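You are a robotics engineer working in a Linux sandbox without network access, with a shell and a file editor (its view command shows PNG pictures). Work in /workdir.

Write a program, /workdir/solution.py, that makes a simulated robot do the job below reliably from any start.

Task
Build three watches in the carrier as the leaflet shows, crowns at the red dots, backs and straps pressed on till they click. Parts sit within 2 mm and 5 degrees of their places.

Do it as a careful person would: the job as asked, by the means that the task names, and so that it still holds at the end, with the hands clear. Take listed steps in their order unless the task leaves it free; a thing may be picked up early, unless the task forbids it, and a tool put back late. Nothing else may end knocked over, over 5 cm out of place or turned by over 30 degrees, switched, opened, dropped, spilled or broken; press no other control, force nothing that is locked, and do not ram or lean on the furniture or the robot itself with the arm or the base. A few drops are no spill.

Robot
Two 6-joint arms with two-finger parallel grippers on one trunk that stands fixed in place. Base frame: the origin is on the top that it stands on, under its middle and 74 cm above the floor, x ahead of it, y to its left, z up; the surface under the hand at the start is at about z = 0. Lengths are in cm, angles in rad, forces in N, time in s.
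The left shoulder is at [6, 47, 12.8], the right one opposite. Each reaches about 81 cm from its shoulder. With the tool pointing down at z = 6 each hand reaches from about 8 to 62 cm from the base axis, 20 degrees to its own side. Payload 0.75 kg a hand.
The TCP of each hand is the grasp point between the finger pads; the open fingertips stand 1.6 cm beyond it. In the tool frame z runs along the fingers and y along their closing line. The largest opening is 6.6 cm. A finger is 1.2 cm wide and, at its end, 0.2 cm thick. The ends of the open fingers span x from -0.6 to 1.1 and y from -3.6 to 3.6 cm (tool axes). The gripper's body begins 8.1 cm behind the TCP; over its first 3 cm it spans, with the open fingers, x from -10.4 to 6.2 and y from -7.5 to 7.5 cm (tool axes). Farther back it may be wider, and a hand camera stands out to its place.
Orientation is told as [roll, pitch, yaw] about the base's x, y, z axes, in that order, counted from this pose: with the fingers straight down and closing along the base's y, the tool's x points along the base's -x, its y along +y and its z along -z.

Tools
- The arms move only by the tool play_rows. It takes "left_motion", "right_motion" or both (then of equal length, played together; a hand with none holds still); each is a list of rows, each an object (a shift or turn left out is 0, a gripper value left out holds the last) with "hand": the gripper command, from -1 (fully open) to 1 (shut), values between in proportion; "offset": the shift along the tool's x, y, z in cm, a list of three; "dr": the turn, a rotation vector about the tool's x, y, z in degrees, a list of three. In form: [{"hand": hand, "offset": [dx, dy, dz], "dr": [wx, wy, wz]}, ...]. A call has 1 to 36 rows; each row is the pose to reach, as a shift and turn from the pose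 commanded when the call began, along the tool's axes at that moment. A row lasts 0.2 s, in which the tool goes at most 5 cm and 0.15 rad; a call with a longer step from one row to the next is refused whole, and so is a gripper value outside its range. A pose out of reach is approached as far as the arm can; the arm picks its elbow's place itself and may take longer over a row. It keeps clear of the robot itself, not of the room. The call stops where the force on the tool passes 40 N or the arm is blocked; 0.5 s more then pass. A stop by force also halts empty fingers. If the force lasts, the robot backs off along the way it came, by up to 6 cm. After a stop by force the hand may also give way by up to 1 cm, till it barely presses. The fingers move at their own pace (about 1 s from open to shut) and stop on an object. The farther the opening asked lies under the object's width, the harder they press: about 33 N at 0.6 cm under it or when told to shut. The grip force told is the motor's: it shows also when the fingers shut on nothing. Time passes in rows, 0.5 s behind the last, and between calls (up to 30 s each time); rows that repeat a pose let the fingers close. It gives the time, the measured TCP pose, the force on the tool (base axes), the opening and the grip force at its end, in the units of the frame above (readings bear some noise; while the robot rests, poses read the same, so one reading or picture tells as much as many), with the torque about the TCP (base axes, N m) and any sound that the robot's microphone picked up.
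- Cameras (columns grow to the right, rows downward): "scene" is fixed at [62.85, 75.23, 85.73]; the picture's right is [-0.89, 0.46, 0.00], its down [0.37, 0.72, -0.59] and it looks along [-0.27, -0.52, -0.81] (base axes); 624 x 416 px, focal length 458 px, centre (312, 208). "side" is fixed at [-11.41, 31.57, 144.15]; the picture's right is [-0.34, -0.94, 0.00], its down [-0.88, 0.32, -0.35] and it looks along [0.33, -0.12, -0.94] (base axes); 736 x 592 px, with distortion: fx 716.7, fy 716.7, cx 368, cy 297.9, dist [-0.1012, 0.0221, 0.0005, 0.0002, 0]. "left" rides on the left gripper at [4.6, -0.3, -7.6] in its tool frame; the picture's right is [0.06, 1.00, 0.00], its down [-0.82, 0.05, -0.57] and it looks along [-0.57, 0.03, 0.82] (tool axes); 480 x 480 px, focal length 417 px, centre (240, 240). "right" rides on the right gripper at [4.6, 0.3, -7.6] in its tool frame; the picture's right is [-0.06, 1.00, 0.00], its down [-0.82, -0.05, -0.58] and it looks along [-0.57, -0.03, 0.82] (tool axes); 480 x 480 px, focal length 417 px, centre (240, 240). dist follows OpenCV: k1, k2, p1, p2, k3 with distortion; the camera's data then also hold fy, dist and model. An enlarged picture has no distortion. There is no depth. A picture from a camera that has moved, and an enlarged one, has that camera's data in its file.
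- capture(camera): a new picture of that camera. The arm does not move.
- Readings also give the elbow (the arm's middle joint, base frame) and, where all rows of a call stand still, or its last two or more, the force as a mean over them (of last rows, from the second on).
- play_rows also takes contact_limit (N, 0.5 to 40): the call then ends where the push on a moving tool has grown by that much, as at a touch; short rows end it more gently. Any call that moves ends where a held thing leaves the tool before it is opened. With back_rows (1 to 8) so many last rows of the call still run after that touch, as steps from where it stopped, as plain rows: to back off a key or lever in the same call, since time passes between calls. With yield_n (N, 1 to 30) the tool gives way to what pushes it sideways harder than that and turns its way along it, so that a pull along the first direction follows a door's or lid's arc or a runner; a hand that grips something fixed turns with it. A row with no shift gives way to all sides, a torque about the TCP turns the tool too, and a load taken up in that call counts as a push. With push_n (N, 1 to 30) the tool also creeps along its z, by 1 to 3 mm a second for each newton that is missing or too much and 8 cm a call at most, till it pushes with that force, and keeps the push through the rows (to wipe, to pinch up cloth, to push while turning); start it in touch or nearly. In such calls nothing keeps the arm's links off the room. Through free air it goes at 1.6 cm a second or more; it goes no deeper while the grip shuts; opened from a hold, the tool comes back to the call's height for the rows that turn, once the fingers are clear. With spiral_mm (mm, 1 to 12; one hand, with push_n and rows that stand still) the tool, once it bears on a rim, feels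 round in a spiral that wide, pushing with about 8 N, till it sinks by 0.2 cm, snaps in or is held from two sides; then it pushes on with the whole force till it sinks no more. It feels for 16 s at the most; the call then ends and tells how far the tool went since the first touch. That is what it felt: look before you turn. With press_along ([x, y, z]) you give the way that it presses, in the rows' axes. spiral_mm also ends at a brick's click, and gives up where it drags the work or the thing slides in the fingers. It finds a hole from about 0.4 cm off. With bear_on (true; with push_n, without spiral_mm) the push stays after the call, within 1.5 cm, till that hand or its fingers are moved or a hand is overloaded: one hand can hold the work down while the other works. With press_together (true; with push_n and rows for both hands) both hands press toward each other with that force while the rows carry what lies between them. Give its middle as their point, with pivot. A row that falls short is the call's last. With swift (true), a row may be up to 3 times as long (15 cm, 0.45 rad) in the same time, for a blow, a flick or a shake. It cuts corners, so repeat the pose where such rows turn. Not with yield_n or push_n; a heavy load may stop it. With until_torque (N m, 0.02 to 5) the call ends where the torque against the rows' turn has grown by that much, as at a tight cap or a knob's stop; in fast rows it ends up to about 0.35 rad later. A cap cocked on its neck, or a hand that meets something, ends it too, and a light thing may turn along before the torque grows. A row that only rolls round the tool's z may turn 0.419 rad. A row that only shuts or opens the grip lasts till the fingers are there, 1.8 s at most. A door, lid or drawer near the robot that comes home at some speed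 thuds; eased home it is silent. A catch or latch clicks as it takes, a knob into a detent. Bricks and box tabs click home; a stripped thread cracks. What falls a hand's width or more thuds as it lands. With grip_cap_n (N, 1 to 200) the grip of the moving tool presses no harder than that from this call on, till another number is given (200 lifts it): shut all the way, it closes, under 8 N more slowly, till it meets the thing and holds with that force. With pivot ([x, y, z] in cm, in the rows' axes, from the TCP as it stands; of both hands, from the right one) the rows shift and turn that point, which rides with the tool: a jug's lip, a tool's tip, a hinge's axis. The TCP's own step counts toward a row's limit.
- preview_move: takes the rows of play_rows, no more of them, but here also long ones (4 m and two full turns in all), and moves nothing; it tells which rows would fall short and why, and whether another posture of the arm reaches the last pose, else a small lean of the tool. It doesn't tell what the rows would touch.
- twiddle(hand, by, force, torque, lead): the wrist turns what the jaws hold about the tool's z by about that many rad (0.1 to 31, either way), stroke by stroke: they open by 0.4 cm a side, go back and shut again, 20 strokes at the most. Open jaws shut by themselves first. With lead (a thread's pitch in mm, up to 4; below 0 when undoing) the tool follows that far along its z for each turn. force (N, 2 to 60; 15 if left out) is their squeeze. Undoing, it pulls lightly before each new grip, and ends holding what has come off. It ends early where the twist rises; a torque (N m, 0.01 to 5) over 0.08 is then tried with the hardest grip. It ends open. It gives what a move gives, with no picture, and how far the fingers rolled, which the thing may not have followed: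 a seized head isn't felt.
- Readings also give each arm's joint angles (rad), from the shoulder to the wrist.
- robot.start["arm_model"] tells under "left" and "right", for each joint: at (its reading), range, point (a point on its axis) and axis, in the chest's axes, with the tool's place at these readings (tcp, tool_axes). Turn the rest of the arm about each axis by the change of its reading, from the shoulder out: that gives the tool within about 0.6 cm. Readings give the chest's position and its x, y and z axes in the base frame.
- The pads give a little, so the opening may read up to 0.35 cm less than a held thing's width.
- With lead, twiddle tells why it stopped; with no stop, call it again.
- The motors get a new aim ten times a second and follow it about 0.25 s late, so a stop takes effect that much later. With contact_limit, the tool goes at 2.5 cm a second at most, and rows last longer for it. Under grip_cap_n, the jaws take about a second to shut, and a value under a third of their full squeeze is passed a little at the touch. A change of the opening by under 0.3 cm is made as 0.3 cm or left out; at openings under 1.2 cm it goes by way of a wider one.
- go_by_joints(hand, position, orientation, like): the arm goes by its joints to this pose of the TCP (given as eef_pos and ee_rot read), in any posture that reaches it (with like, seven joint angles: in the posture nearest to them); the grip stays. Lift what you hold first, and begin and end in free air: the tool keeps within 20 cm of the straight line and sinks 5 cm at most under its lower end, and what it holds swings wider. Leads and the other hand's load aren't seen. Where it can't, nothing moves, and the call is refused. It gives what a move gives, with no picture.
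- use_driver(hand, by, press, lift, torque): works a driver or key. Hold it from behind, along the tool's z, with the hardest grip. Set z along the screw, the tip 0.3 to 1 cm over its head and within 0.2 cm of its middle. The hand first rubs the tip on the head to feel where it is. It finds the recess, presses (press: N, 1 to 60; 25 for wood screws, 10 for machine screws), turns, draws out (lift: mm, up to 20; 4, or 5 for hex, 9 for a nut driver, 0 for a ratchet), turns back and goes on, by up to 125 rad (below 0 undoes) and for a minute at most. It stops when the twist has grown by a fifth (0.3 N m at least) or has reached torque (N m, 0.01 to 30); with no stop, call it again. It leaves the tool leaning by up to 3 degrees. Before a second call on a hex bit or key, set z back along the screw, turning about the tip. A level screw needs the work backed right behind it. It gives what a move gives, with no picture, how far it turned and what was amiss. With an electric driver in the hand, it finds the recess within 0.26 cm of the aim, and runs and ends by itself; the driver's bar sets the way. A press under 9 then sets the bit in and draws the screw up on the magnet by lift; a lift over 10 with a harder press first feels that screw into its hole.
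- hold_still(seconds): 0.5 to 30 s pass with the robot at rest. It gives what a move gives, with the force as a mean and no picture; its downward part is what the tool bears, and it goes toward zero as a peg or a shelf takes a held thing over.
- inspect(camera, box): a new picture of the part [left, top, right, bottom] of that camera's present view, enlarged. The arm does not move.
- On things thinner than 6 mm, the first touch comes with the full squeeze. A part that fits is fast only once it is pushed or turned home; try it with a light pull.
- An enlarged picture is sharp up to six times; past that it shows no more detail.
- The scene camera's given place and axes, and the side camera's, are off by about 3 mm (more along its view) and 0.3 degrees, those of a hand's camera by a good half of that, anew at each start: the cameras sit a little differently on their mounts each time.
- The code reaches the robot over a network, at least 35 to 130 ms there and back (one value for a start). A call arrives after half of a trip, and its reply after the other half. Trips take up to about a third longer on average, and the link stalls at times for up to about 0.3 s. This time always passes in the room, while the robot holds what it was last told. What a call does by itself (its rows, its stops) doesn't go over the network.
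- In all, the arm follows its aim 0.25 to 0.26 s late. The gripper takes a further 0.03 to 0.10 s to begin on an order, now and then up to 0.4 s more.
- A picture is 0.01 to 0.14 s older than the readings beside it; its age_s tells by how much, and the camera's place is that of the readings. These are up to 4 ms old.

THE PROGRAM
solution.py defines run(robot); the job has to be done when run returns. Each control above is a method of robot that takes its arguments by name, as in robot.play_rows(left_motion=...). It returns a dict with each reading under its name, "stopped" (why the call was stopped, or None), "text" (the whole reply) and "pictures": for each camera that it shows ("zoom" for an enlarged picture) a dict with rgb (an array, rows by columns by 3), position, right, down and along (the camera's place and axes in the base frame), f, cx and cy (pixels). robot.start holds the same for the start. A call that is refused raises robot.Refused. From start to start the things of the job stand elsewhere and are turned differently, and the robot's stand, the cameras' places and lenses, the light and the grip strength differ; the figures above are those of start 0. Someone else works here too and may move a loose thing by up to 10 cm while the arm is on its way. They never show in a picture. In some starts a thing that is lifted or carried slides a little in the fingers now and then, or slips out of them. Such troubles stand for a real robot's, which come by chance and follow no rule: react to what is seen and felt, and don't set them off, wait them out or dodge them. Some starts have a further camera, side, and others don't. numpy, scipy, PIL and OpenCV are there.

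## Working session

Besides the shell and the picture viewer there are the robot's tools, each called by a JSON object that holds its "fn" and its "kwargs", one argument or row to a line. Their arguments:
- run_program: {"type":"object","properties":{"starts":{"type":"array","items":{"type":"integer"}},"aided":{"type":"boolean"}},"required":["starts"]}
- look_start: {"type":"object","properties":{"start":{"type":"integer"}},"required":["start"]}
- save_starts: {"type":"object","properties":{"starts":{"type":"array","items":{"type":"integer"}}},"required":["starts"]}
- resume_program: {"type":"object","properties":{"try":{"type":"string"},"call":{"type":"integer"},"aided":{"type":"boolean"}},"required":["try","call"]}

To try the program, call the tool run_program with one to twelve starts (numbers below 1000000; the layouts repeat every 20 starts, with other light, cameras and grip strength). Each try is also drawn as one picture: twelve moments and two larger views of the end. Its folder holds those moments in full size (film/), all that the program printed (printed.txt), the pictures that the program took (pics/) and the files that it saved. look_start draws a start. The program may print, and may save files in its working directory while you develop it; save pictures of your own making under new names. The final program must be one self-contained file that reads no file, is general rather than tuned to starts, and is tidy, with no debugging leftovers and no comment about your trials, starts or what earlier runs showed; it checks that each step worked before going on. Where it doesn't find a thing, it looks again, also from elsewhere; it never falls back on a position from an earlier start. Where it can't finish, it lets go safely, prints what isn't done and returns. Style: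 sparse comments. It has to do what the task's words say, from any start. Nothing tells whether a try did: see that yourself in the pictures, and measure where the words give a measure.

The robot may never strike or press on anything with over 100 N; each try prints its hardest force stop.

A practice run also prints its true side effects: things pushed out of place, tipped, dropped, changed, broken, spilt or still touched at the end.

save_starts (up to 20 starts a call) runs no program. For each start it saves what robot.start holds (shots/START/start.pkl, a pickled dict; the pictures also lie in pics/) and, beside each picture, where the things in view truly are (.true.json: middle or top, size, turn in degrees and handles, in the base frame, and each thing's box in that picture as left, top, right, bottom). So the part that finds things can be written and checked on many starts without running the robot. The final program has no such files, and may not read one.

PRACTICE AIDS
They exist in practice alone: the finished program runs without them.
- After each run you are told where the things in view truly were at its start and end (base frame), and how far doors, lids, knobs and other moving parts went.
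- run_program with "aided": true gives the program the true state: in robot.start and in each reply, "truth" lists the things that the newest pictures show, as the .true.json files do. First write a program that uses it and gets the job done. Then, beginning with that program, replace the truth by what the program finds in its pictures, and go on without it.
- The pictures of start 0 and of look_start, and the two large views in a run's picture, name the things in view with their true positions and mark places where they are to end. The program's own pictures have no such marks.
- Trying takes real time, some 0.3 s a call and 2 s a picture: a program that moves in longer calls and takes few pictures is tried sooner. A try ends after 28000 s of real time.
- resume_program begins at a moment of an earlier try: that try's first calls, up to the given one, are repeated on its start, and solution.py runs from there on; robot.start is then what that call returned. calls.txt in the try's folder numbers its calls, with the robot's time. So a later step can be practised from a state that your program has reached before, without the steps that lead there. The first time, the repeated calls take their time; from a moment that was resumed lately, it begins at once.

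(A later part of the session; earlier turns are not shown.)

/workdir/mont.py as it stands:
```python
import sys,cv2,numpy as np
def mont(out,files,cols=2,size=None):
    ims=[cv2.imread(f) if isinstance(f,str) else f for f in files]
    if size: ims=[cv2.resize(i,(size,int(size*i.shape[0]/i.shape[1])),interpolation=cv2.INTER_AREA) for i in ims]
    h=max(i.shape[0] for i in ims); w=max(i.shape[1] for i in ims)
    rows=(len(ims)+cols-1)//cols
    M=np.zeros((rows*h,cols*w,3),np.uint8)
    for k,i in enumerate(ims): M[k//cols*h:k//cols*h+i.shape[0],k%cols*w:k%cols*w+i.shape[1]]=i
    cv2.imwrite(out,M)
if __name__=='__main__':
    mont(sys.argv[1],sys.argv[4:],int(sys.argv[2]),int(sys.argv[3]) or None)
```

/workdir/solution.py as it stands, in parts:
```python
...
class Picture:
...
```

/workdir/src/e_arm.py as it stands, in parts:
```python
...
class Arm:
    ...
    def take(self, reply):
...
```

```bash
cd /workdir && ls -la . src runs | head -120 && cat src/a_geom.py src/b_view.py
```

```text
.:
total 188
drwxr-xr-x  8 agent agent  4096 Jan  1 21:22 .
drwxr-xr-x 22 root  root   4096 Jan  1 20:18 ..
-rw-r--r--  1 agent agent  1141 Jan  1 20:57 an1.py
-rw-r--r--  1 agent agent   450 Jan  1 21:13 an10.py
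-rw-r--r--  1 agent agent  1076 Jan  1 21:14 an11.py
-rw-r--r--  1 agent agent   892 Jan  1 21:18 an12.py
-rw-r--r--  1 agent agent   751 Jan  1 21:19 an13.py
-rw-r--r--  1 agent agent   404 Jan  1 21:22 an14.py
-rw-r--r--  1 agent agent   580 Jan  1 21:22 an15.py
-rw-r--r--  1 agent agent   570 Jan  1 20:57 an2.py
-rw-r--r--  1 agent agent   597 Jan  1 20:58 an3.py
-rw-r--r--  1 agent agent   532 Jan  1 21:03 an4.py
-rw-r--r--  1 agent agent   681 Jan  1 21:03 an5.py
-rw-r--r--  1 agent agent   557 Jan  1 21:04 an6.py
-rw-r--r--  1 agent agent   909 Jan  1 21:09 an7.py
-rw-r--r--  1 agent agent   755 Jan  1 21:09 an8.py
-rw-r--r--  1 agent agent   821 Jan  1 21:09 an9.py
-rw-r--r--  1 agent agent  1050 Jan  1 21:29 body.py
-rw-r--r--  1 agent agent  1322 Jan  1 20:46 carriers.pkl
-rw-r--r--  1 agent agent   496 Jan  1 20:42 dbg.py
-rw-r--r--  1 agent agent   319 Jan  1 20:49 dev.py
-rw-r--r--  1 agent agent  1474 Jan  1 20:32 geo.py
-rw-r--r--  1 agent agent   886 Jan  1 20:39 kin.py
-rw-r--r--  1 agent agent  2015 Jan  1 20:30 lib0.py
-rw-r--r--  1 agent agent   610 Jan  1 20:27 mont.py
drwxr-xr-x  2 agent agent  4096 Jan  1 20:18 pics
-rw-r--r--  1 agent agent   958 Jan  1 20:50 plot.py
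drwxr-xr-x 30 agent agent  4096 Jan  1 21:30 runs
-rw-r--r--  1 agent agent  3896 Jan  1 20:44 shapefit.py
-rw-r--r--  1 agent agent  4424 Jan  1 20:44 shapes_p.py
drwxr-xr-x 22 agent agent  4096 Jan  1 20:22 shots
-rw-r--r--  1 agent agent 30617 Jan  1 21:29 solution.py
drwxr-xr-x  2 agent agent  4096 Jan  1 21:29 src
drwxr-xr-x  3 agent agent  4096 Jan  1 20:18 start0
-rw-r--r--  1 agent agent   425 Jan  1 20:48 t1.py
-rw-r--r--  1 agent agent  2068 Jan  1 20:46 t2.py
-rw-r--r--  1 agent agent   641 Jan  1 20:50 t3.py
-rw-r--r--  1 agent agent   925 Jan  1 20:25 truth.py
drwxr-xr-x  2 agent agent  4096 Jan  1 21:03 v

runs:
total 120
drwxr-xr-x 30 agent agent 4096 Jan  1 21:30 .
drwxr-xr-x  8 agent agent 4096 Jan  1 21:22 ..
drwxr-xr-x  3 agent agent 4096 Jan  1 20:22 002_start1
drwxr-xr-x  4 agent agent 4096 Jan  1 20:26 003_start0
drwxr-xr-x  4 agent agent 4096 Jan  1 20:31 004_start0
drwxr-xr-x  4 agent agent 4096 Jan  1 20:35 005_start0
drwxr-xr-x  4 agent agent 4096 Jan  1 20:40 006_start0
drwxr-xr-x  4 agent agent 4096 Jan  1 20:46 007_start0
drwxr-xr-x  4 agent agent 4096 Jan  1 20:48 008_start2
drwxr-xr-x  4 agent agent 4096 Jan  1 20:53 009_start2
drwxr-xr-x  4 agent agent 4096 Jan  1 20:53 009_start25
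drwxr-xr-x  4 agent agent 4096 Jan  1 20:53 009_start47
drwxr-xr-x  4 agent agent 4096 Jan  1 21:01 010_start2
drwxr-xr-x  4 agent agent 4096 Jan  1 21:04 011_start2
drwxr-xr-x  4 agent agent 4096 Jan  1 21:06 012_start2
drwxr-xr-x  4 agent agent 4096 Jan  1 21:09 013_start2
drwxr-xr-x  4 agent agent 4096 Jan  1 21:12 014_start2
drwxr-xr-x  4 agent agent 4096 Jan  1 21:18 015_start2
drwxr-xr-x  4 agent agent 4096 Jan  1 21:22 016_start2
drwxr-xr-x  4 agent agent 4096 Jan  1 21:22 016_start25
drwxr-xr-x  4 agent agent 4096 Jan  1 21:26 017_start2
drwxr-xr-x  4 agent agent 4096 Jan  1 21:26 017_start25
drwxr-xr-x  4 agent agent 4096 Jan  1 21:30 018_start20
drwxr-xr-x  4 agent agent 4096 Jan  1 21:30 018_start21
drwxr-xr-x  4 agent agent 4096 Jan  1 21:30 018_start23
drwxr-xr-x  4 agent agent 4096 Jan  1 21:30 018_start27
drwxr-xr-x  4 agent agent 4096 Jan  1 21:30 018_start29
drwxr-xr-x  4 agent agent 4096 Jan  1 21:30 018_start31
drwxr-xr-x  4 agent agent 4096 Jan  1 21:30 018_start33
drwxr-xr-x  4 agent agent 4096 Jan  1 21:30 018_start38

src:
total 44
drwxr-xr-x 2 agent agent  4096 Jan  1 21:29 .
drwxr-xr-x 8 agent agent  4096 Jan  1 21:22 ..
-rw-r--r-- 1 agent agent  3732 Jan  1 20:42 a_geom.py
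-rw-r--r-- 1 agent agent 10343 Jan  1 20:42 b_view.py
-rw-r--r-- 1 agent agent  4038 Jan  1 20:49 c_parts.py
-rw-r--r-- 1 agent agent  1933 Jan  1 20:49 d_kin.py
-rw-r--r-- 1 agent agent  9521 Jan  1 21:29 e_arm.py
import numpy as np
import cv2
from scipy.spatial.transform import Rotation

inv = np.linalg.inv
norm = np.linalg.norm
DOWN = np.diag([-1.0, 1.0, -1.0])


# ---------------------------------------------------------------- poses (4 x 4, cm)

def pose(p=(0, 0, 0), R=None):
    T = np.eye(4)
    T[:3, 3] = p
    if R is not None:
        T[:3, :3] = R
    return T


def turn(w):
    return Rotation.from_rotvec(w).as_matrix()


def turn_of(R):
    return Rotation.from_matrix(R[:3, :3]).as_rotvec()


def flat(x=0.0, y=0.0, z=0.0, yaw=0.0):
    return pose((x, y, z), turn([0, 0, yaw]))


def step_pose(v):
    return pose(v[:3], turn(v[3:]))


def step_of(T):
    return np.r_[T[:3, 3], turn_of(T)]


def yaw_of(T):
    return np.arctan2(T[1, 0] - T[0, 1], T[0, 0] + T[1, 1])


def wrap(a):
    return (a + np.pi) % (2 * np.pi) - np.pi


def apply(T, X):
    return np.asarray(X, float) @ T[:3, :3].T + T[:3, 3]


def unit(v):
    return v / np.maximum(norm(v, axis=-1, keepdims=True), 1e-9)


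# ---------------------------------------------------------------- shapes

def rect(x0, x1, y0, y1):
    return np.array([[x0, y0], [x1, y0], [x1, y1], [x0, y1]], float)


def rounded(a, b, r, n=4, at=(0, 0)):
    ang = np.linspace(0, np.pi / 2, n + 1)
    return np.array([[sx * (a - r) + r * np.cos(t + k * np.pi / 2), sy * (b - r) + r * np.sin(t + k * np.pi / 2)]
                     for k, (sx, sy) in enumerate([(1, 1), (-1, 1), (-1, -1), (1, -1)]) for t in ang]) + at


def disc(x, y, r, n=12):
    ang = np.arange(n) * 2 * np.pi / n
    return np.c_[x + r * np.cos(ang), y + r * np.sin(ang)]


def raised(outline, z):
    return np.c_[outline, np.full(len(outline), z)]


class Shape:
    """A union of convex solids, each with a material."""

    def __init__(self):
        self.solids, self.edges = [], []

    def loft(self, rings, material, sharp=True):
        rings = np.array(rings, float)
        middle = rings.mean((0, 1))
        nxt = np.roll(rings, -1, 1)
        sides = unit(np.cross(nxt[1:] - rings[:-1], rings[1:] - nxt[:-1]))
        mids = (rings[1:] + rings[:-1] + nxt[1:] + nxt[:-1]) / 4
        sides *= np.sign(((mids - middle) * sides).sum(-1, keepdims=True))
        caps = unit(np.cross(rings[[0, -1]] - middle, nxt[[0, -1]] - middle).sum(1))
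        caps *= np.sign(((rings[[0, -1]].mean(1) - middle) * caps).sum(-1, keepdims=True))
        normals = np.vstack([sides.reshape(-1, 3), caps])
        on = np.vstack([mids.reshape(-1, 3), rings[[0, -1]].mean(1)])
        self.solids.append((normals, (normals * on).sum(1), rings.reshape(-1, 3), material))
        if sharp:
            n = rings.shape[1]
            faces = np.concatenate([np.tile(caps[0], (1, n, 1)), sides, np.tile(caps[1], (1, n, 1))])
            self.edges.append(np.stack([rings, nxt, faces[:-1], faces[1:]], 2).reshape(-1, 4, 3))
            self.edges.append(np.stack([rings[:-1], rings[1:], np.roll(sides, 1, 1), sides], 2).reshape(-1, 4, 3))
        return self

    def prism(self, outline, z0, z1, material, sharp=True):
        return self.loft([raised(outline, z0), raised(outline, z1)], material, sharp)

    def label(self, outline, z, material):
        self.prism(outline, z - 0.01, z + 0.003, material)
        self.edges[-2:] = [self.edges[-2][len(outline):]]
        return self

    def ring(self, section, material):
        """A closed wall; section holds, for each corner of its cross-section, the outline that it follows."""
        section = np.array(section).transpose(1, 0, 2)
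        for a, b in zip(section, np.roll(section, -1, 0)):
            self.loft([a, b], material)
            self.edges[-2:] = [self.edges[-1]]
        return self

    def lines(self):
        return np.concatenate(self.edges)


# ---------------------------------------------------------------- fitting shapes to pictures

PAINT = {'mat': (60, 110, 150), 'plate': (92, 95, 104), 'tray': (135, 135, 142), 'gold': (212, 172, 98),
         'dot': (205, 35, 40), 'black': (38, 38, 41), 'white': (220, 218, 214), 'pink': (228, 138, 162),
         'screen': (150, 150, 156), 'flex': (225, 145, 30), 'pcb': (150, 28, 42), 'steel': (185, 183, 186),
         'tape': (205, 168, 15), 'lens': (25, 26, 30), 'green': (60, 180, 90), 'diode': (140, 148, 170),
         'finger': (40, 40, 44), 'other': (0, 0, 0)}
MATERIALS = list(PAINT)
COLOURS = np.array(list(PAINT.values()), float)
FINGER, OTHER = MATERIALS.index('finger'), MATERIALS.index('other')


class Picture:
    def __init__(self, data):
        self.rgb = np.asarray(data['rgb'])[..., :3].astype(np.float32)
        self.f = float(data['f'])
        self.centre = np.array([data['cx'], data['cy']], float) - 0.5
        self.size = np.array(self.rgb.shape[1::-1])
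        u, _, vt = np.linalg.svd(np.array([data['right'], data['down'], data['along']], float).T)
        self.told = pose(data['position'], u @ vt)
        self.cache = {}

    def project(self, Y):
        return Y[..., :2] / np.maximum(Y[..., 2:], 0.5) * self.f + self.centre

    def rays(self, uv):
        uv = np.asarray(uv, float)
        return np.concatenate([(uv - self.centre) / self.f, np.ones(uv.shape[:-1] + (1,))], -1)

    def inside(self, uv, margin=0):
        return ((uv >= margin) & (uv <= self.size - 1 - margin)).all(-1)

    def smooth(self, sigma):
        if sigma not in self.cache:
            self.cache[sigma] = cv2.GaussianBlur(self.rgb, (0, 0), sigma)
        return self.cache[sigma]

    def sample(self, uv, sigma=0.8):
        grid = uv.reshape(len(uv), -1, 2).astype(np.float32)
        got = cv2.remap(self.smooth(sigma), grid, None, cv2.INTER_LINEAR, borderMode=cv2.BORDER_REPLICATE)
        return got.reshape(uv.shape[:-1] + (3,))


def cast(pic, scene, uv, ground):
    """What the pixels uv see of scene, a list of (shape, pose in the camera): depth, material, normal, index."""
    rays = pic.rays(uv)
    depth = np.full(len(uv), 1e4)
    material = np.full(len(uv), MATERIALS.index(ground))
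    normal = np.tile(scene[0][1][:3, 2], (len(uv), 1))
    owner = np.full(len(uv), -1)
    for index, (shape, M) in enumerate(scene):
        eye = -M[:3, :3].T @ M[:3, 3]
        dirs = rays @ M[:3, :3]
        for normals, offsets, corners, name in shape.solids:
            Y = apply(M, corners)
            if Y[:, 2].min() > 0.5:
                box = pic.project(Y)
                near = np.flatnonzero(((uv >= box.min(0)) & (uv <= box.max(0))).all(1))
            else:
                near = np.arange(len(uv))
            if not len(near):
                continue
            slope = dirs[near] @ normals.T
            t = (offsets - normals @ eye) / np.where(np.abs(slope) < 1e-9, 1e-9, slope)
            enter = np.where(slope < 0, t, -1e9)
            first = enter.max(1)
            hit = (first < np.where(slope < 0, 1e9, t).min(1)) & (first > 0) & (first < depth[near])
            at = near[hit]
            depth[at], material[at], owner[at] = first[hit], MATERIALS.index(name), index
            normal[at] = normals[enter[hit].argmax(1)] @ M[:3, :3].T
    return depth, material, normal, owner


class Marks:
    """Points on the edges of scene[0] that the picture should show, with the change of colour across them."""

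    def __init__(self, pic, scene, ground, gap=6.0, creases=False, fingers=False):
        shape, M = scene[0]
        E = shape.lines()
        eye = -M[:3, :3].T @ M[:3, 3]
        facing = (((eye - E[:, 0])[:, None] * E[:, 2:]).sum(-1) > 0).any(1)
        A, B = apply(M, E[:, 0]), apply(M, E[:, 1])
        length = norm(pic.project(A) - pic.project(B), axis=1)
        count = np.where(facing & (length > 2.5) & (np.maximum(A[:, 2], B[:, 2]) > 2),
                         np.clip(np.round(length / gap), 1, 150), 0).astype(int)
        edge = np.repeat(np.arange(len(E)), count)
        t = (np.arange(len(edge)) - np.repeat(np.cumsum(count) - count, count) + 0.5) / count[edge]
        Y = A[edge] + t[:, None] * (B - A)[edge]
        keep = pic.inside(pic.project(Y), 4) & (Y[:, 2] > 2)
        edge, t, Y = edge[keep], t[keep], Y[keep]
        uv = pic.project(Y)
        along = unit(pic.project(Y + 0.01 * unit(B - A)[edge]) - uv)
        across = along[:, ::-1] * [1, -1]
        probes = [uv + k * across for k in (-0.3, 0.3, -2.0, 2.0, -7.0, 7.0)]
        depth, material, normal, owner = (a.reshape((6, len(uv)) + a.shape[1:])
                                          for a in cast(pic, scene, np.concatenate(probes), ground))
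        slack = 0.02 + 3 * Y[:, 2] / pic.f
        keep = (depth[:2].min(0) > Y[:, 2] - slack) & (owner[:2] == 0).any(0) & (material[:4] != OTHER).all(0)
        if not fingers:
            keep &= (material != FINGER).all(0)
        crease = material[0] == material[1]
        bent = ((normal[0] * normal[1]).sum(1) < 0.8) | (np.abs(depth[0] - depth[1]) > 0.15)
        up = M[:3, 2] if not fingers else np.zeros(3)
        shade = 0.8 + 0.2 * (normal[2:4] @ up)
        change = COLOURS[material[3]] * shade[1][:, None] - COLOURS[material[2]] * shade[0][:, None]
        crease |= norm(change, axis=1) < 22
        keep &= (~crease | (bent & creases)) & (material[0] == material[2]) & (material[1] == material[3])
        self.edge, self.t, self.crease = edge[keep], t[keep], crease[keep]
        self.X = (E[edge, 0] + t[:, None] * (E[edge, 1] - E[edge, 0]))[keep]
        self.across, self.along = across[keep], along[keep]
        self.change = np.where(self.crease[:, None], 3 ** -0.5, unit(change[keep]))
        self.sides = material[2:4, keep]

    def strength(self, slope):
        """How well the colour slopes (mark, ..., rgb) match."""
        extra = (slice(None),) + (None,) * (slope.ndim - 2)
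        s = (slope * self.change[extra]).sum(-1)
        return np.where(self.crease[extra], 0.6 * np.abs(s), s)

    def seek(self, pic, M, reach):
        """The best edge within reach px of each mark: its place and its strength."""
        uv = pic.project(apply(M, self.X))
        sigma = 0.8 if reach < 6 else 1.4
        k = np.arange(-np.ceil(reach) - 2, np.ceil(reach) + 2.1, 1.0)
        line = uv[:, None] + k[None, :, None] * self.across[:, None]
        profile = sum(pic.sample(line + s * self.along[:, None], sigma) for s in (-2, 0, 2)) / 3
        s = self.strength((profile[:, 2:] - profile[:, :-2]) / 2)
        left, mid, right, k = s[:, :-2], s[:, 1:-1], s[:, 2:], k[2:-2]
        peak = (mid >= left) & (mid > right) & (mid > 0)
        best = np.where(peak, mid * np.exp(-0.5 * (k / (0.8 * reach)) ** 2), 0).argmax(1)
        i = np.arange(len(uv)), best
        shift = k[best] + 0.5 * (left[i] - right[i]) / np.minimum(left[i] - 2 * mid[i] + right[i], -1e-6) * peak[i]
        found = uv + shift[:, None] * self.across
        return found, np.where(peak[i] & pic.inside(found, 2), mid[i] * sigma / 0.8, 0)

    def slide(self, pic, M, reach):
        """The shift in the picture, up to reach px, at which the marks match best, and that match."""
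        pick = np.arange(0, len(self.X), len(self.X) // 250 + 1)
        uv = pic.project(apply(M, self.X))
        best, score = np.zeros(2), 0.0
        while True:
            pitch = max(1.5, reach / 14)
            sigma = round(max(1.0, 0.6 * pitch), 1)
            k = np.arange(-np.ceil(reach / pitch), np.ceil(reach / pitch) + 0.1) * pitch
            shifts = best + np.stack(np.meshgrid(k, k), -1).reshape(-1, 2)
            at, n = uv[pick, None] + shifts, sigma * self.across[pick, None]
            s = ((pic.sample(at + n, sigma) - pic.sample(at - n, sigma)) * self.change[pick, None]).sum(-1)
            s = np.tanh(np.where(self.crease[pick, None], 0.3 * np.abs(s), s) / 45) * pic.inside(at)
            total = s.mean(0)
            best, score = shifts[total.argmax()], total.max()
            if pitch <= 2.5:
                return best, score
            reach = 2.5 * pitch


def jacobian(pic, M, X, across):
    """How far each mark moves across its edge for a step of the shape in its own axes."""
    Y = apply(M, X)
    g = np.c_[across, -(across * Y[:, :2]).sum(1) / Y[:, 2]] * (pic.f / Y[:, 2:]) @ M[:3, :3]
    return np.c_[g, np.cross(X, g)]


class Fit:
    def __init__(self, M, share=0.0, count=0, spread=None, error=9.0):
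        self.M, self.share, self.count, self.error = M, share, count, error
        self.spread = np.eye(6) if spread is None else spread


def fit(pic, shape, M0, doubt, others=(), ground='mat', slide=0, reach=8, creases=False, fingers=False):
    """Fit the pose of shape in the camera, from the guess M0 with the given doubts (own axes, cm and rad)."""
    M = M0.copy()
    prior = np.diag(1 / np.asarray(doubt, float) ** 2) if np.ndim(doubt) == 1 else inv(doubt)

    def look(crease):
        return Marks(pic, [(shape, M)] + list(others), ground, creases=crease, fingers=fingers)

    marks = look(False)
    if len(marks.X) < 8:
        return Fit(M0)
    if slide:
        shift, _ = marks.slide(pic, M, slide)
        M[:2, 3] += shift * apply(M, marks.X)[:, 2].mean() / pic.f
    reaches = [r for r in (16, 11, 8, 5.5, 4, 3, 2.5, 2.5) if r <= reach]
    for k, r in enumerate(reaches):
        if (k == 0 and slide) or r in (8, 4) or (creases and r == 3):
            marks = look(creases and r <= 3)
            if len(marks.X) < 8:
                return Fit(M0)
        found, strength = marks.seek(pic, M, r)
        trust = np.clip((strength - 1.0) / 6, 0, 1)
        for _ in range(3):
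            miss = ((found - pic.project(apply(M, marks.X))) * marks.across).sum(1)
            J = jacobian(pic, M, marks.X, marks.across)
            w = trust / (1 + (miss / (0.3 * r)) ** 2) ** 2 / (0.6 * r) ** 2
            H = J.T @ (J * w[:, None]) + prior
            M = M @ step_pose(np.linalg.solve(H, J.T @ (w * miss) - prior @ step_of(inv(M0) @ M)))
    good = (np.abs(miss) < 1.5) & (strength > 2)
    sure = ~marks.crease
    result = Fit(M, good[sure].mean() if sure.any() else 0.0, int(good.sum()), inv(H),
                 float(np.sqrt((miss[good] ** 2).mean())) if good.any() else 9.0)
    result.marks, result.good, result.found = marks, good, found
    return result
```

```bash
cd /workdir && cat src/c_parts.py src/d_kin.py src/e_arm.py body.py dev.py
```

```text
# ---------------------------------------------------------------- the things (own axes: x to the crown, z up)

TINTS = ('black', 'white', 'pink')
LANES = (-8.0, 0.0, 8.0)
CORNERS = ((1, 1), (1, -1), (-1, 1), (-1, -1))
PLATE = -0.356


def carrier_shape(tints):
    s = Shape().prism(rect(-12.53, 12.53, -12.6, 15.04), PLATE - 1.02, PLATE, 'plate')
    for x, tint in zip(LANES, tints):
        s.prism(rect(x - 2.295, x + 2.295, -3.55, 3.55), PLATE, 0, 'gold')
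        s.label(rect(x - 1.405, x + 1.405, -1.205, 1.205), 0, tint)
        s.label(rect(x - 1.41, x + 1.41, 12.98, 14.6), PLATE, tint)
        s.label(disc(x + 2.895, 0, 0.322), PLATE, 'dot')
        for y in (5.53, 11.73, -4.93, -8.03):
            s.prism(rect(x - 0.795, x + 0.795, y - 0.3, y + 0.3), PLATE, 0.627, 'gold')
        for k in CORNERS:
            s.prism(rect(2.05, 2.305, 1.1, 1.9) * k + [x, 0], 0, 0.36, 'gold')
            s.prism(rect(1.2, 1.9, 3.25, 3.505) * k + [x, 0], 0, 0.36, 'gold')
    return s


def case_shape(tint):
    def wall(inset, z):
        return raised(rounded(1.95 - inset, 2.3 - inset, 0.8 - inset), z)
    s = Shape().ring([wall(0, 0.21), wall(0, 0.99), wall(0.04, 1.05), wall(0.21, 1.05), wall(0.315, 0.9),
                      wall(0.315, 0.21)], tint)
    s.prism(rounded(1.85, 2.2, 0.7), 0.22, 0.295, tint, False)
    s.label(rect(-1.293, 1.293, -1.645, 1.645), 0.295, 'screen').label(rect(-0.3, 0.897, -1.248, -0.35), 0.3, 'flex')
    for k in CORNERS:
        s.prism(rect(1.135, 1.488, 2.15, 3.15) * k, 0.14, 0.95, tint)
    for k in CORNERS[:2]:
        s.prism(rect(-1.15, 1.15, 2.2, 3.1) * k, 0.16, 0.325, tint)
    s.loft([np.c_[np.full(12, x), disc(0, 0.635, 0.3)] for x in (1.93, 2.17)], 'other', False)
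    return s.prism(np.array([[-1.7, 1.206], [-0.856, 2.05], [-1.55, 1.9]]), 0.29, 0.745, 'gold')


def board_shape(_=None):
    def wall(inset, z):
        return raised(rounded(1.285 - inset, 1.482 - inset, max(0.225 - inset, 0.02), 2, (0, -0.349)), z)
    a, b, c, k = 1.588, 1.93, 0.298, 0.797
    outline = [[a, c - b], [a, b - c], [a - c, b], [k - a, b], [-a, b - k], [-a, c - b], [c - a, -b], [a - c, -b]]
    s = Shape().prism(np.array(outline), 0, 0.1, 'pcb')
    s.ring([wall(0, 0.1), wall(0, 0.375), wall(0.088, 0.375), wall(0.19, 0.27), wall(0.19, 0.1)], 'black')
    s.prism(rect(-1.2, 1.2, -1.75, 1.05), 0.1, 0.12, 'black', False)
    return s.prism(rect(-0.586, 0.997, 1.236, 1.785), 0.1, 0.3, 'steel')


def cell_shape(_=None):
    s = Shape().prism(rect(-1.027, 1.027, -1.25, 1.25), 0, 0.4, 'steel')
    return s.label(rect(-0.973, 0.973, 0.797, 1.2), 0.4, 'tape')


def back_shape(tint):
    s = Shape().prism(rounded(1.9, 2.25, 0.745), 0.256, 0.385, tint)
    s.loft([raised(disc(0, 0, 1.245, 24), 0.385), raised(disc(0, 0, 1.146, 24), 0.6)], 'lens')
    for k in (-0.4, 0.4):
        s.label(rect(-0.114, 0.114, -0.114, 0.114) + [k, 0], 0.6, 'green')
        s.label(rect(-0.114, 0.114, -0.114, 0.114) + [0, k], 0.6, 'diode')
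    return s


def holed_shape(tint):
    s = Shape().prism(rect(-1.09, 1.09, 0, 0.7), 0, 0.595, tint)
    s.prism(np.vstack([rounded(1.1, 11.9, 0.895)[:10], [[-1.1, 0.65], [1.1, 0.65]]]), 0.34, 0.6, tint)
    for k in range(8):
        s.label(rect(-0.189, 0.189, -0.088, 0.088) + [0, 5.606 + 0.701 * k], 0.6, 'tray' if tint == 'black' else 'black')
    return s


def buckle_shape(tint):
    s = Shape().prism(rect(-1.09, 1.09, -0.7, 0), 0, 0.595, tint)
    s.prism(rect(-1.1, 1.1, -7.72, -0.65), 0.34, 0.6, tint).prism(rect(-1.27, 1.27, -7.05, -6.37), 0.2, 0.8, tint)
    return s.prism(rect(-1.35, 1.35, -9.1, -7.5), 0.35, 0.6, 'other', False)


def finger_shape(opening, length=5.636):
    """Both fingers, from the point midway between their ends, in the tool's axes."""
    s = Shape()
    tip = rect(-0.505, 0.505, 0.002, 0.153)
    root = tip + (rect(-2.39, 1.685, 0.506, 2.484) - tip) * length / 5.636
    for k in CORNERS[:2]:
        s.loft([raised((tip + [0, opening / 2]) * k, 0), raised((root + [0, opening / 2]) * k, -length)], 'finger')
    return s


# ---------------------------------------------------------------- arms

JOINTS = [0, 1, 3, 4, 5, 6]
TIP = pose((0.25, 0, 1.6))


def read_pose(reply, side):
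    return pose(reply[side + '_eef_pos'], Rotation.from_euler('xyz', reply[side + '_ee_rot']).as_matrix() @ DOWN)


def apart(A, B):
    """The shift and turn (base axes) that lead from pose A to pose B."""
    return np.r_[B[:3, 3] - A[:3, 3], turn_of(B[:3, :3] @ A[:3, :3].T)]


class Chain:
    def __init__(self, start, side):
        model = start['arm_model'][side]
        chest = pose(start['chest position'], np.array(start['chest axes']).T)
        self.at = np.array(model['at'])[JOINTS]
        self.limits = np.array(model['range'])[JOINTS]
        self.points = apply(chest, np.array(model['point'])[JOINTS])
        self.axes = unit(np.array(model['axis'])[JOINTS]) @ chest[:3, :3].T
        u, _, vt = np.linalg.svd(np.array(model['tool_axes']).T)
        self.tool = chest @ pose(model['tcp'], u @ vt)
        self.shoulder = self.points[1]

    def forward(self, q):
        T, points, axes = np.eye(4), [], []
        for point, axis, R in zip(self.points, self.axes, turn(self.axes * (q - self.at)[:, None])):
            points.append(apply(T, point))
            axes.append(T[:3, :3] @ axis)
            T = T @ pose(point - R @ point, R)
        T = T @ self.tool
        return T, np.c_[np.cross(axes, T[:3, 3] - np.array(points)), axes].T

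    def solve(self, goal, q):
        """The joint angles near q that give goal, or None."""
        q = np.array(q, float)
        scale = np.array([1, 1, 1, 20, 20, 20.0])
        for _ in range(40):
            T, J = self.forward(q)
            miss, J = apart(T, goal) * scale, J * scale[:, None]
            if norm(miss) < 1e-4:
                return q
            dq = np.linalg.solve(J.T @ J + 0.05 * np.eye(6), J.T @ miss)
            q += dq * min(1, 0.4 / np.abs(dq).max())
        return None


class Trouble(Exception):
    """A step did not work."""


def lifted(T, height):
    return pose((0, 0, height)) @ T


def upright(x, y, z, yaw=0.0):
    return flat(x, y, z, yaw) @ pose(R=DOWN)


class Arm:
    """One arm. Its hand pose is that of the point between the fingertips, levelled by what its camera has seen."""

    def __init__(self, robot, side):
        self.robot, self.side = robot, side
        self.sign = 1 if side == 'left' else -1
        self.chain = Chain(robot.start, side)
        self.levels, self.trim = [], np.zeros((2, 6))
        self.sent = self.mount = self.held = self.carrier = None
        self.mounts = []
        self.take(robot.start)

    def take(self, reply):
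        self.reply = reply
        self.read = read_pose(reply, self.side)
        joints = np.array(reply[self.side + '_joint angles'])[JOINTS]
        q = self.chain.solve(self.read, joints)
        self.q = joints if q is None else q
        self.opening = reply[self.side + '_opening']
        return reply

    # The readings are off by a tilt and a height that change slowly from place to place.

    def level(self, at):
        if not self.levels:
            return np.zeros(3)
        known = np.array(self.levels)
        weight = 1 / (((known[:, :2] - at[:2]) ** 2).sum(1) + 1) ** 2
        return weight @ known[:, 2:] / weight.sum()

    def learn(self, hand):
        tip = self.read @ TIP
        slip = turn_of(hand[:3, :3] @ tip[:3, :3].T)
        self.levels = [k for k in self.levels if norm(k[:2] - tip[:2, 3]) > 5]
        self.levels.append(np.r_[tip[:2, 3], slip[:2], hand[2, 3] - tip[2, 3]])

    @property
    def hand(self):
        tip = self.read @ TIP
        a, b, dz = self.level(tip[:3, 3])
        return pose(tip[:3, 3] + [0, 0, dz], turn([a, b, 0]) @ tip[:3, :3])

    def reading_for(self, hand):
        a, b, dz = self.level(hand[:3, 3])
        return pose(hand[:3, 3] - [0, 0, dz], turn([-a, -b, 0]) @ hand[:3, :3]) @ inv(TIP)

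    def span(self, T):
        return norm((T[:3, 3] - self.chain.shoulder)[:2])

    def joints_for(self, hand):
        """The joint angles for a hand pose, with the wrist rolled the least from where it is; None if there are none."""
        goal = self.reading_for(hand)
        out = goal[:3, 3] - self.chain.shoulder
        base = -self.sign * np.arctan2(out[1], out[0])
        bend = np.interp(self.span(goal), [15, 35, 50, 58], [0, 1, 2, 3])
        seed = [base, 0.4 * bend - 0.4, 2.5 - 0.6 * bend, 0, 1.0 + 0.2 * bend,
                wrap(base + self.sign * yaw_of(goal @ pose(R=DOWN)))]
        q = self.chain.solve(goal, seed)
        if q is None:
            return None
        q[5] = wrap(q[5])
        return q if (q > self.chain.limits[:, 0] + 0.03).all() and (q < self.chain.limits[:, 1] - 0.03).all() else None

    def friction(self, q):
        """How far each joint's aim must lead it to slide it down and to slide it up."""
        r = self.span(self.chain.forward(q)[0])
        down = [-2.5, np.interp(r, [20, 33, 45, 57], [-19, -33, -41, -51]), -14, -2, -4, -3]
        up = [3, np.interp(r, [20, 33, 45, 57], [3, -2, -5, -8]), 2, 3, 3, 3]
        return np.array([down, up]) * 1e-3 + self.trim

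    def anchor(self):
        """Make the commanded pose a known one; the hand is in free air."""
        goal = lifted(self.read, 1.0)
        self.take(self.robot.go_by_joints(
            hand=self.side, position=goal[:3, 3].tolist(), like=list(self.reply[self.side + '_joint angles']),
            orientation=Rotation.from_matrix(goal[:3, :3] @ DOWN).as_euler('xyz').tolist()))
        self.sent = goal

    def play(self, aims, opening=None, **options):
        """Play rows through the joint aims."""
        rows, last = [], self.sent
        for T in (self.chain.forward(q)[0] for q in aims):
            step = apart(last, T)
            count = int(max(norm(step[:3]) / 4.8, norm(step[3:]) / 0.145)) + 1
            for k in range(1, count + 1):
                rows.append(pose(last[:3, 3] + step[:3] * k / count, turn(step[3:] * k / count) @ last[:3, :3]))
            last = T
        for k in range(0, len(rows), 36):
            motion = [step_of(inv(self.sent) @ T) for T in rows[k:k + 36]]
            self.sent = rows[k:k + 36][-1]
            self.send(motion, opening, **options)
            if self.reply['stopped']:
                self.sent = None
                break
        return self.reply

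    def send(self, steps, opening=None, **options):
        rows = [{'offset': [float(v) for v in s[:3]], 'dr': np.degrees(s[3:]).tolist()} for s in steps]
        if opening is not None:
            rows[0]['hand'] = float(np.clip(1 - opening / 3.3, -1, 1))
        return self.take(self.robot.play_rows(**{self.side + '_motion': rows}, **options))

    def fingers(self, opening, **options):
        self.send([np.zeros(6)] * 2, opening, **options)

    def follow(self, path, opening=None):
        """Run through the joint angles of path, with the aims led against sag and friction."""
        path = np.vstack([self.q, path])
        lead = np.clip(np.diff(path, axis=0) / 3e-4, -1, 1)
        bands = np.array([self.friction(q) for q in path[1:]])
        aims = path[1:] + bands.mean(1) + lead * (bands[:, 1] - bands[:, 0]) / 2
        self.play([aims[0] - path[1] + path[0], *aims, aims[-1], path[-1] + bands[-1].mean(0)], opening)
        if self.sent is None:
            raise Trouble('the %s arm was stopped: %s' % (self.side, self.reply['stopped']))
        return lead[-1]

    def travel(self, goal, height=7.0, opening=None):
        """Go up to height, across and down to the hand pose goal."""
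        end = self.joints_for(goal)
        if end is None:
            raise Trouble('the %s arm cannot reach %s' % (self.side, np.round(goal[:3, 3])))
        if self.sent is None:
            self.anchor()
        here, there = self.read[:3, 3], self.reading_for(goal)[:3, 3]
        up, down = max(0, height - self.hand[2, 3]), max(0, height - goal[2, 3])
        count = int(max(norm(there - here) / 3.0, abs(end[5] - self.q[5]) / 0.1)) + 3
        across = (1 - np.cos(np.linspace(0, np.pi, count + 1)[1:])) / 4 + np.linspace(0, 0.5, count + 1)[1:]
        plan = [(0, up * s) for s in np.linspace(0, 1, int(np.ceil(up / 2.5)) + 1)[1:]]
        plan += [(s, up + (down - up) * s) for s in across]
        plan += [(1, down * s) for s in np.linspace(1, 0, int(np.ceil(down / 2)) + 1)[1:]]
        path, keep = [], min(self.span(self.read), self.span(goal), 22)
        for s, rise in plan:
            q = self.q + s * (end - self.q)
            T = pose(here + s * (there - here) + [0, 0, rise], self.chain.forward(q)[0][:3, :3])
            out = (T[:3, 3] - self.chain.shoulder) * [1, 1, 0]
            T[:3, 3] += unit(out) * max(0, keep - norm(out))
            found = self.chain.solve(T, q)
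            path.append(np.clip(q if found is None else found, *(self.chain.limits + [0.02, -0.02]).T))
        self.follow(path, opening)
        if norm(self.hand[:3, 3] - goal[:3, 3]) > 2.5:
            self.sent = None
            raise Trouble('the %s arm fell short' % self.side)

    def step(self, goal, learn=True):
        """One straight move to the hand pose goal. The elbow, which is coarse, is spared where a slight lean will do."""
        target = self.reading_for(goal)
        T, J = self.chain.forward(self.q)
        miss = apart(self.read @ TIP, target @ TIP)
        J[:3] += np.cross(J[3:].T, T[:3, :3] @ TIP[:3, 3]).T
        use, weight = [0, 1, 4, 5], np.array([1, 1, 1, 0.3, 0.3, 4])
        change = np.zeros(6)
        change[use] = np.linalg.lstsq(J[:, use] * weight[:, None], miss * weight, rcond=None)[0]
        if norm(miss[:3]) > 0.6 or norm((J @ change - miss)[3:]) > 0.016:
            q = self.chain.solve(target, self.q)
            if q is None:
                raise Trouble('the %s arm cannot reach' % self.side)
            change = q - self.q
        change *= np.abs(change) * np.maximum(norm(J[:3], axis=0), 3) > [0.02, 0.04, 0.02, 0.02, 0.02, 0.02]
        count = int(max(norm(miss[:3]) / 1.0, norm(miss[3:]) / 0.06)) + 1
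        end = self.q + change
        lead = self.follow([self.q + change * k / count for k in range(1, count + 1)])
        if learn:
            short = np.clip(end - self.q, -0.005, 0.005)
            self.trim += short * np.where(np.outer([-1, 1], lead) > 0, 0.25, 0.06 * (lead != 0))
            self.trim = np.clip(self.trim, -0.008, 0.008)

    def settle(self, goal, across=0.15, height=0.2, tries=3, learn=True):
        for k in range(tries + 1):
            miss = apart(self.hand, goal)
            if norm(miss[:2]) < across and abs(miss[2]) < height and norm(miss[3:]) < 0.02:
                return True
            if k < tries:
                self.step(goal, learn)
        return False

    def look(self):
        reply = self.take(self.robot.capture(camera=self.side))
        pic = Picture(reply['pictures'][self.side])
        if len(self.mounts) < 4 and self.held is None and self.opening > 3:
            told = inv(pic.told) @ self.read @ TIP
            found = fit(pic, finger_shape(self.opening), told, [0.3] * 3 + [0.003] * 3, slide=25, reach=11, fingers=True)
            if found.share > 0.6:
                self.mounts.append(step_of(inv(told) @ found.M))
            self.mount = told @ step_pose(np.median(self.mounts, 0)) if self.mounts else told
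        pic.eye = self.hand @ inv(self.mount)
        pic.fingers = (finger_shape(self.opening, 8), self.mount)
        return pic
import pickle,time
VIEWS={'left':[(29,3,0),(38,20,0),(36,44,0),(17,14,-90),(17,33,-150),(53,42,0),(30,58,40)],'right':[(29,-3,0),(29,-24,0),(30,-47,0)]}
def run(robot):
    t0=time.time(); arms={s:Arm(robot,s) for s in ('left','right')}; out=[]
    for s in ('right','left'):
        a=arms[s]; a.travel(upright(26,a.sign*42,20),height=min(20,a.hand[2,3]))
    for s in ('left','right'):
        a=arms[s]
        for x,y,w in VIEWS[s]:
            w=np.radians(w); g=upright(x-8.7*np.cos(w),y-8.7*np.sin(w),23,w)
            try: a.travel(g)
            except Trouble as e: print(e); continue
            p=a.look(); p.cache={}; p.rgb=p.rgb.astype(np.uint8); out.append((s,dict(rgb=p.rgb,f=p.f,centre=p.centre,size=p.size,told=p.told,eye=p.eye,mount=a.mount,opening=a.opening)))
            print(s,np.round(apart(g,a.hand),2),np.round(a.mounts[-1:],2),len(a.mounts)) if 0 else 0
        print(s,np.round(a.mounts,2)[:,:3].tolist())
        a.travel(upright(26,a.sign*42,20))
    pickle.dump(out,open('log.pkl','wb')); print('real',time.time()-t0)
import pickle,glob,sys,time
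for f in sorted(glob.glob('/workdir/src/*.py')): exec(compile(open(f).read(),f,'exec'))
from dbg import overlay
from mont import mont
rad=np.radians; deg=np.degrees
np.set_printoptions(suppress=True,linewidth=200)
def start(i): return pickle.load(open(f'/workdir/shots/{i}/start.pkl','rb'))
```

```bash
cd /workdir && python - <<'E'
import re
s=open('src/e_arm.py').read()
s=s.replace("""        reply = self.take(self.robot.capture(camera=self.side))
        pic = Picture(reply['pictures'][self.side])
""","""        pic = Picture(self.robot.capture(camera=self.side)['pictures'][self.side])
""")
open('src/e_arm.py','w').write(s)
E
cat src/*.py body.py > solution.py; ls runs/018_start20 runs/018_start20/pics; cat runs/018_start20/calls.txt | head -20; cat dbg.py mont.py truth.py t2.py
```

```text
runs/018_start20:
calls.txt
film
film.png
pics
printed.txt
solution.py

runs/018_start20/pics:
000_left.json
000_left.png
000_right.json
000_right.png
000_scene.json
000_scene.png
000_side.json
000_side.png
008_left.json
008_left.png
1 0.9 s go_by_joints
2 5.4 s play_rows
3 6.3 s go_by_joints
4 8.9 s play_rows
5 13.4 s play_rows
6 13.5 s capture
import numpy as np,cv2
def overlay(pic,fits,scale=1,gain=1):
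    im=(255*(pic.rgb[...,::-1]/255)**(1/gain)).astype(np.uint8)
    im=cv2.resize(im,None,fx=scale,fy=scale,interpolation=cv2.INTER_CUBIC)
    for f in fits:
        if not hasattr(f,'marks'): continue
        Y=f.marks.X@f.M[:3,:3].T+f.M[:3,3]
        for uv,g in zip((pic.project(Y)+.5)*scale-.5,f.good):
            cv2.circle(im,tuple(int(v) for v in np.round(uv*8)),8,(0,255,0) if g else (0,0,255),-1,cv2.LINE_AA,3)
    return im
import sys,cv2,numpy as np
def mont(out,files,cols=2,size=None):
    ims=[cv2.imread(f) if isinstance(f,str) else f for f in files]
    if size: ims=[cv2.resize(i,(size,int(size*i.shape[0]/i.shape[1])),interpolation=cv2.INTER_AREA) for i in ims]
    h=max(i.shape[0] for i in ims); w=max(i.shape[1] for i in ims)
    rows=(len(ims)+cols-1)//cols
    M=np.zeros((rows*h,cols*w,3),np.uint8)
    for k,i in enumerate(ims): M[k//cols*h:k//cols*h+i.shape[0],k%cols*w:k%cols*w+i.shape[1]]=i
    cv2.imwrite(out,M)
if __name__=='__main__':
    mont(sys.argv[1],sys.argv[4:],int(sys.argv[2]),int(sys.argv[3]) or None)
import json,glob
def truth(i):
    d={}
    for f in glob.glob(f'shots/{i}/pics/*.true.json'):
        for t in json.load(open(f))['things']:
            d[(t['name'],tuple(t.get('centre',t.get('top'))))]=t
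    return sorted(d.values(),key=lambda t:t['name'])
if __name__=='__main__':
    import pickle
    for i in range(20):
        s=pickle.load(open(f'shots/{i}/start.pkl','rb'))
        print(i,s['left_eef_pos'],s['right_eef_pos'],s['chest position'],s['pictures']['scene']['position'],s['pictures']['side']['position'])
        o=[]
        for t in truth(i):
            n=''.join(w[0] for w in t['name'].split())
            if n in('bwc','wwc','pwc','fmb','swc','pbc','pbs','phs') or 'carr' in t['name']:
                o.append(f"{n}{t['centre'][0]:.0f},{t['centre'][1]:.0f}/{t['yaw']:.0f}")
        print('   ',' '.join(o))
    print({t['name']:(t['size'],t['foot_top_z']) for i in range(20) for t in truth(i)})
from shapefit import *
from truth import truth
def ortho(d,z,S=2):
    p=Picture(d); xs=np.arange(0,80,1/S); ys=np.arange(-70,70,1/S); X,Y=np.meshgrid(xs,ys,indexing='ij')
    Yc=apply(inv(p.told),np.dstack([X,Y,X*0+z])); uv=p.project(Yc)
    if 'dist' in d: uv=cv2.projectPoints(Yc.reshape(-1,3),np.zeros(3),np.zeros(3),np.array([[p.f,0,p.centre[0]],[0,p.f,p.centre[1]],[0,0,1]]),np.array(d['dist'],float))[0].reshape(uv.shape)
    return p.sample(uv)*p.inside(uv)[...,None]
out={};ims=[]
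for i in range(20):
    s=pickle.load(open(f'shots/{i}/start.pkl','rb')); G=0
    for c in('side','scene','left','right')[:2]:
        im=ortho(s['pictures'][c],1.5); hsv=cv2.cvtColor(im.astype(np.uint8),cv2.COLOR_RGB2HSV)
        G=np.maximum(G,((hsv[...,0]>12)&(hsv[...,0]<30)&(hsv[...,1]>80)&(hsv[...,2]>60)).astype(np.float32))
        if c=='side': ims.append(im[::-1,::-1,::-1].astype(np.uint8))
    best=(0,)
    for a in np.arange(-120,-60,1.5):
        k=np.arange(-30,31)/2; X,Y=np.meshgrid(k,k,indexing='ij'); Q=apply(inv(flat(0,0,0,rad(a))),np.dstack([X,Y,X*0])); x=(Q[...,0]+4)%8-4;y=Q[...,1]
        t=(abs(Q[...,0])<12)*(((abs(x)<2.3)&(abs(y)<3.55)&~((abs(x)<1.4)&(abs(y)<1.2)))|((abs(x)<.8)&(abs(y[...,None]-[5.53,11.73,-4.93,-8.03]).min(-1)<.4)))
        r=cv2.filter2D(G,-1,t.astype(np.float32)-0.1); j=np.unravel_index(r.argmax(),r.shape)
        if r.max()>best[0]: best=(r.max(),j[0]/2,j[1]/2-70,a)
    T=flat(best[1],best[2],1.5,rad(best[3])); out[i]=best[1:]
    N=apply(T,[[x,0,0] for x in(-8,0,8)])[:,:2]; d=lambda p,s:np.round(norm(np.array(p)[...,:2]-[6,47*s],axis=-1)).astype(int)
    tr=truth(i); L=[t['centre'] for t in tr if 'board' in t['name'] or 'cell' in t['name']]; Rr=[t['centre'] for t in tr if 'strap' in t['name'] or 'back' in t['name']]; C=[t['centre'] for t in tr if 'case' in t['name']]
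    print(i,np.round(best),'nest L',d(N,1),'R',d(N,-1),'Ltray L',d(L,1).min(),d(L,1).max(),'R',d(L,-1).min(),'Rtray R',d(Rr,-1).min(),d(Rr,-1).max(),'L',d(Rr,1).min(),'cases',d(C,1))
pickle.dump(out,open('carriers.pkl','wb'))
mont('v/a.png',ims,5)
```

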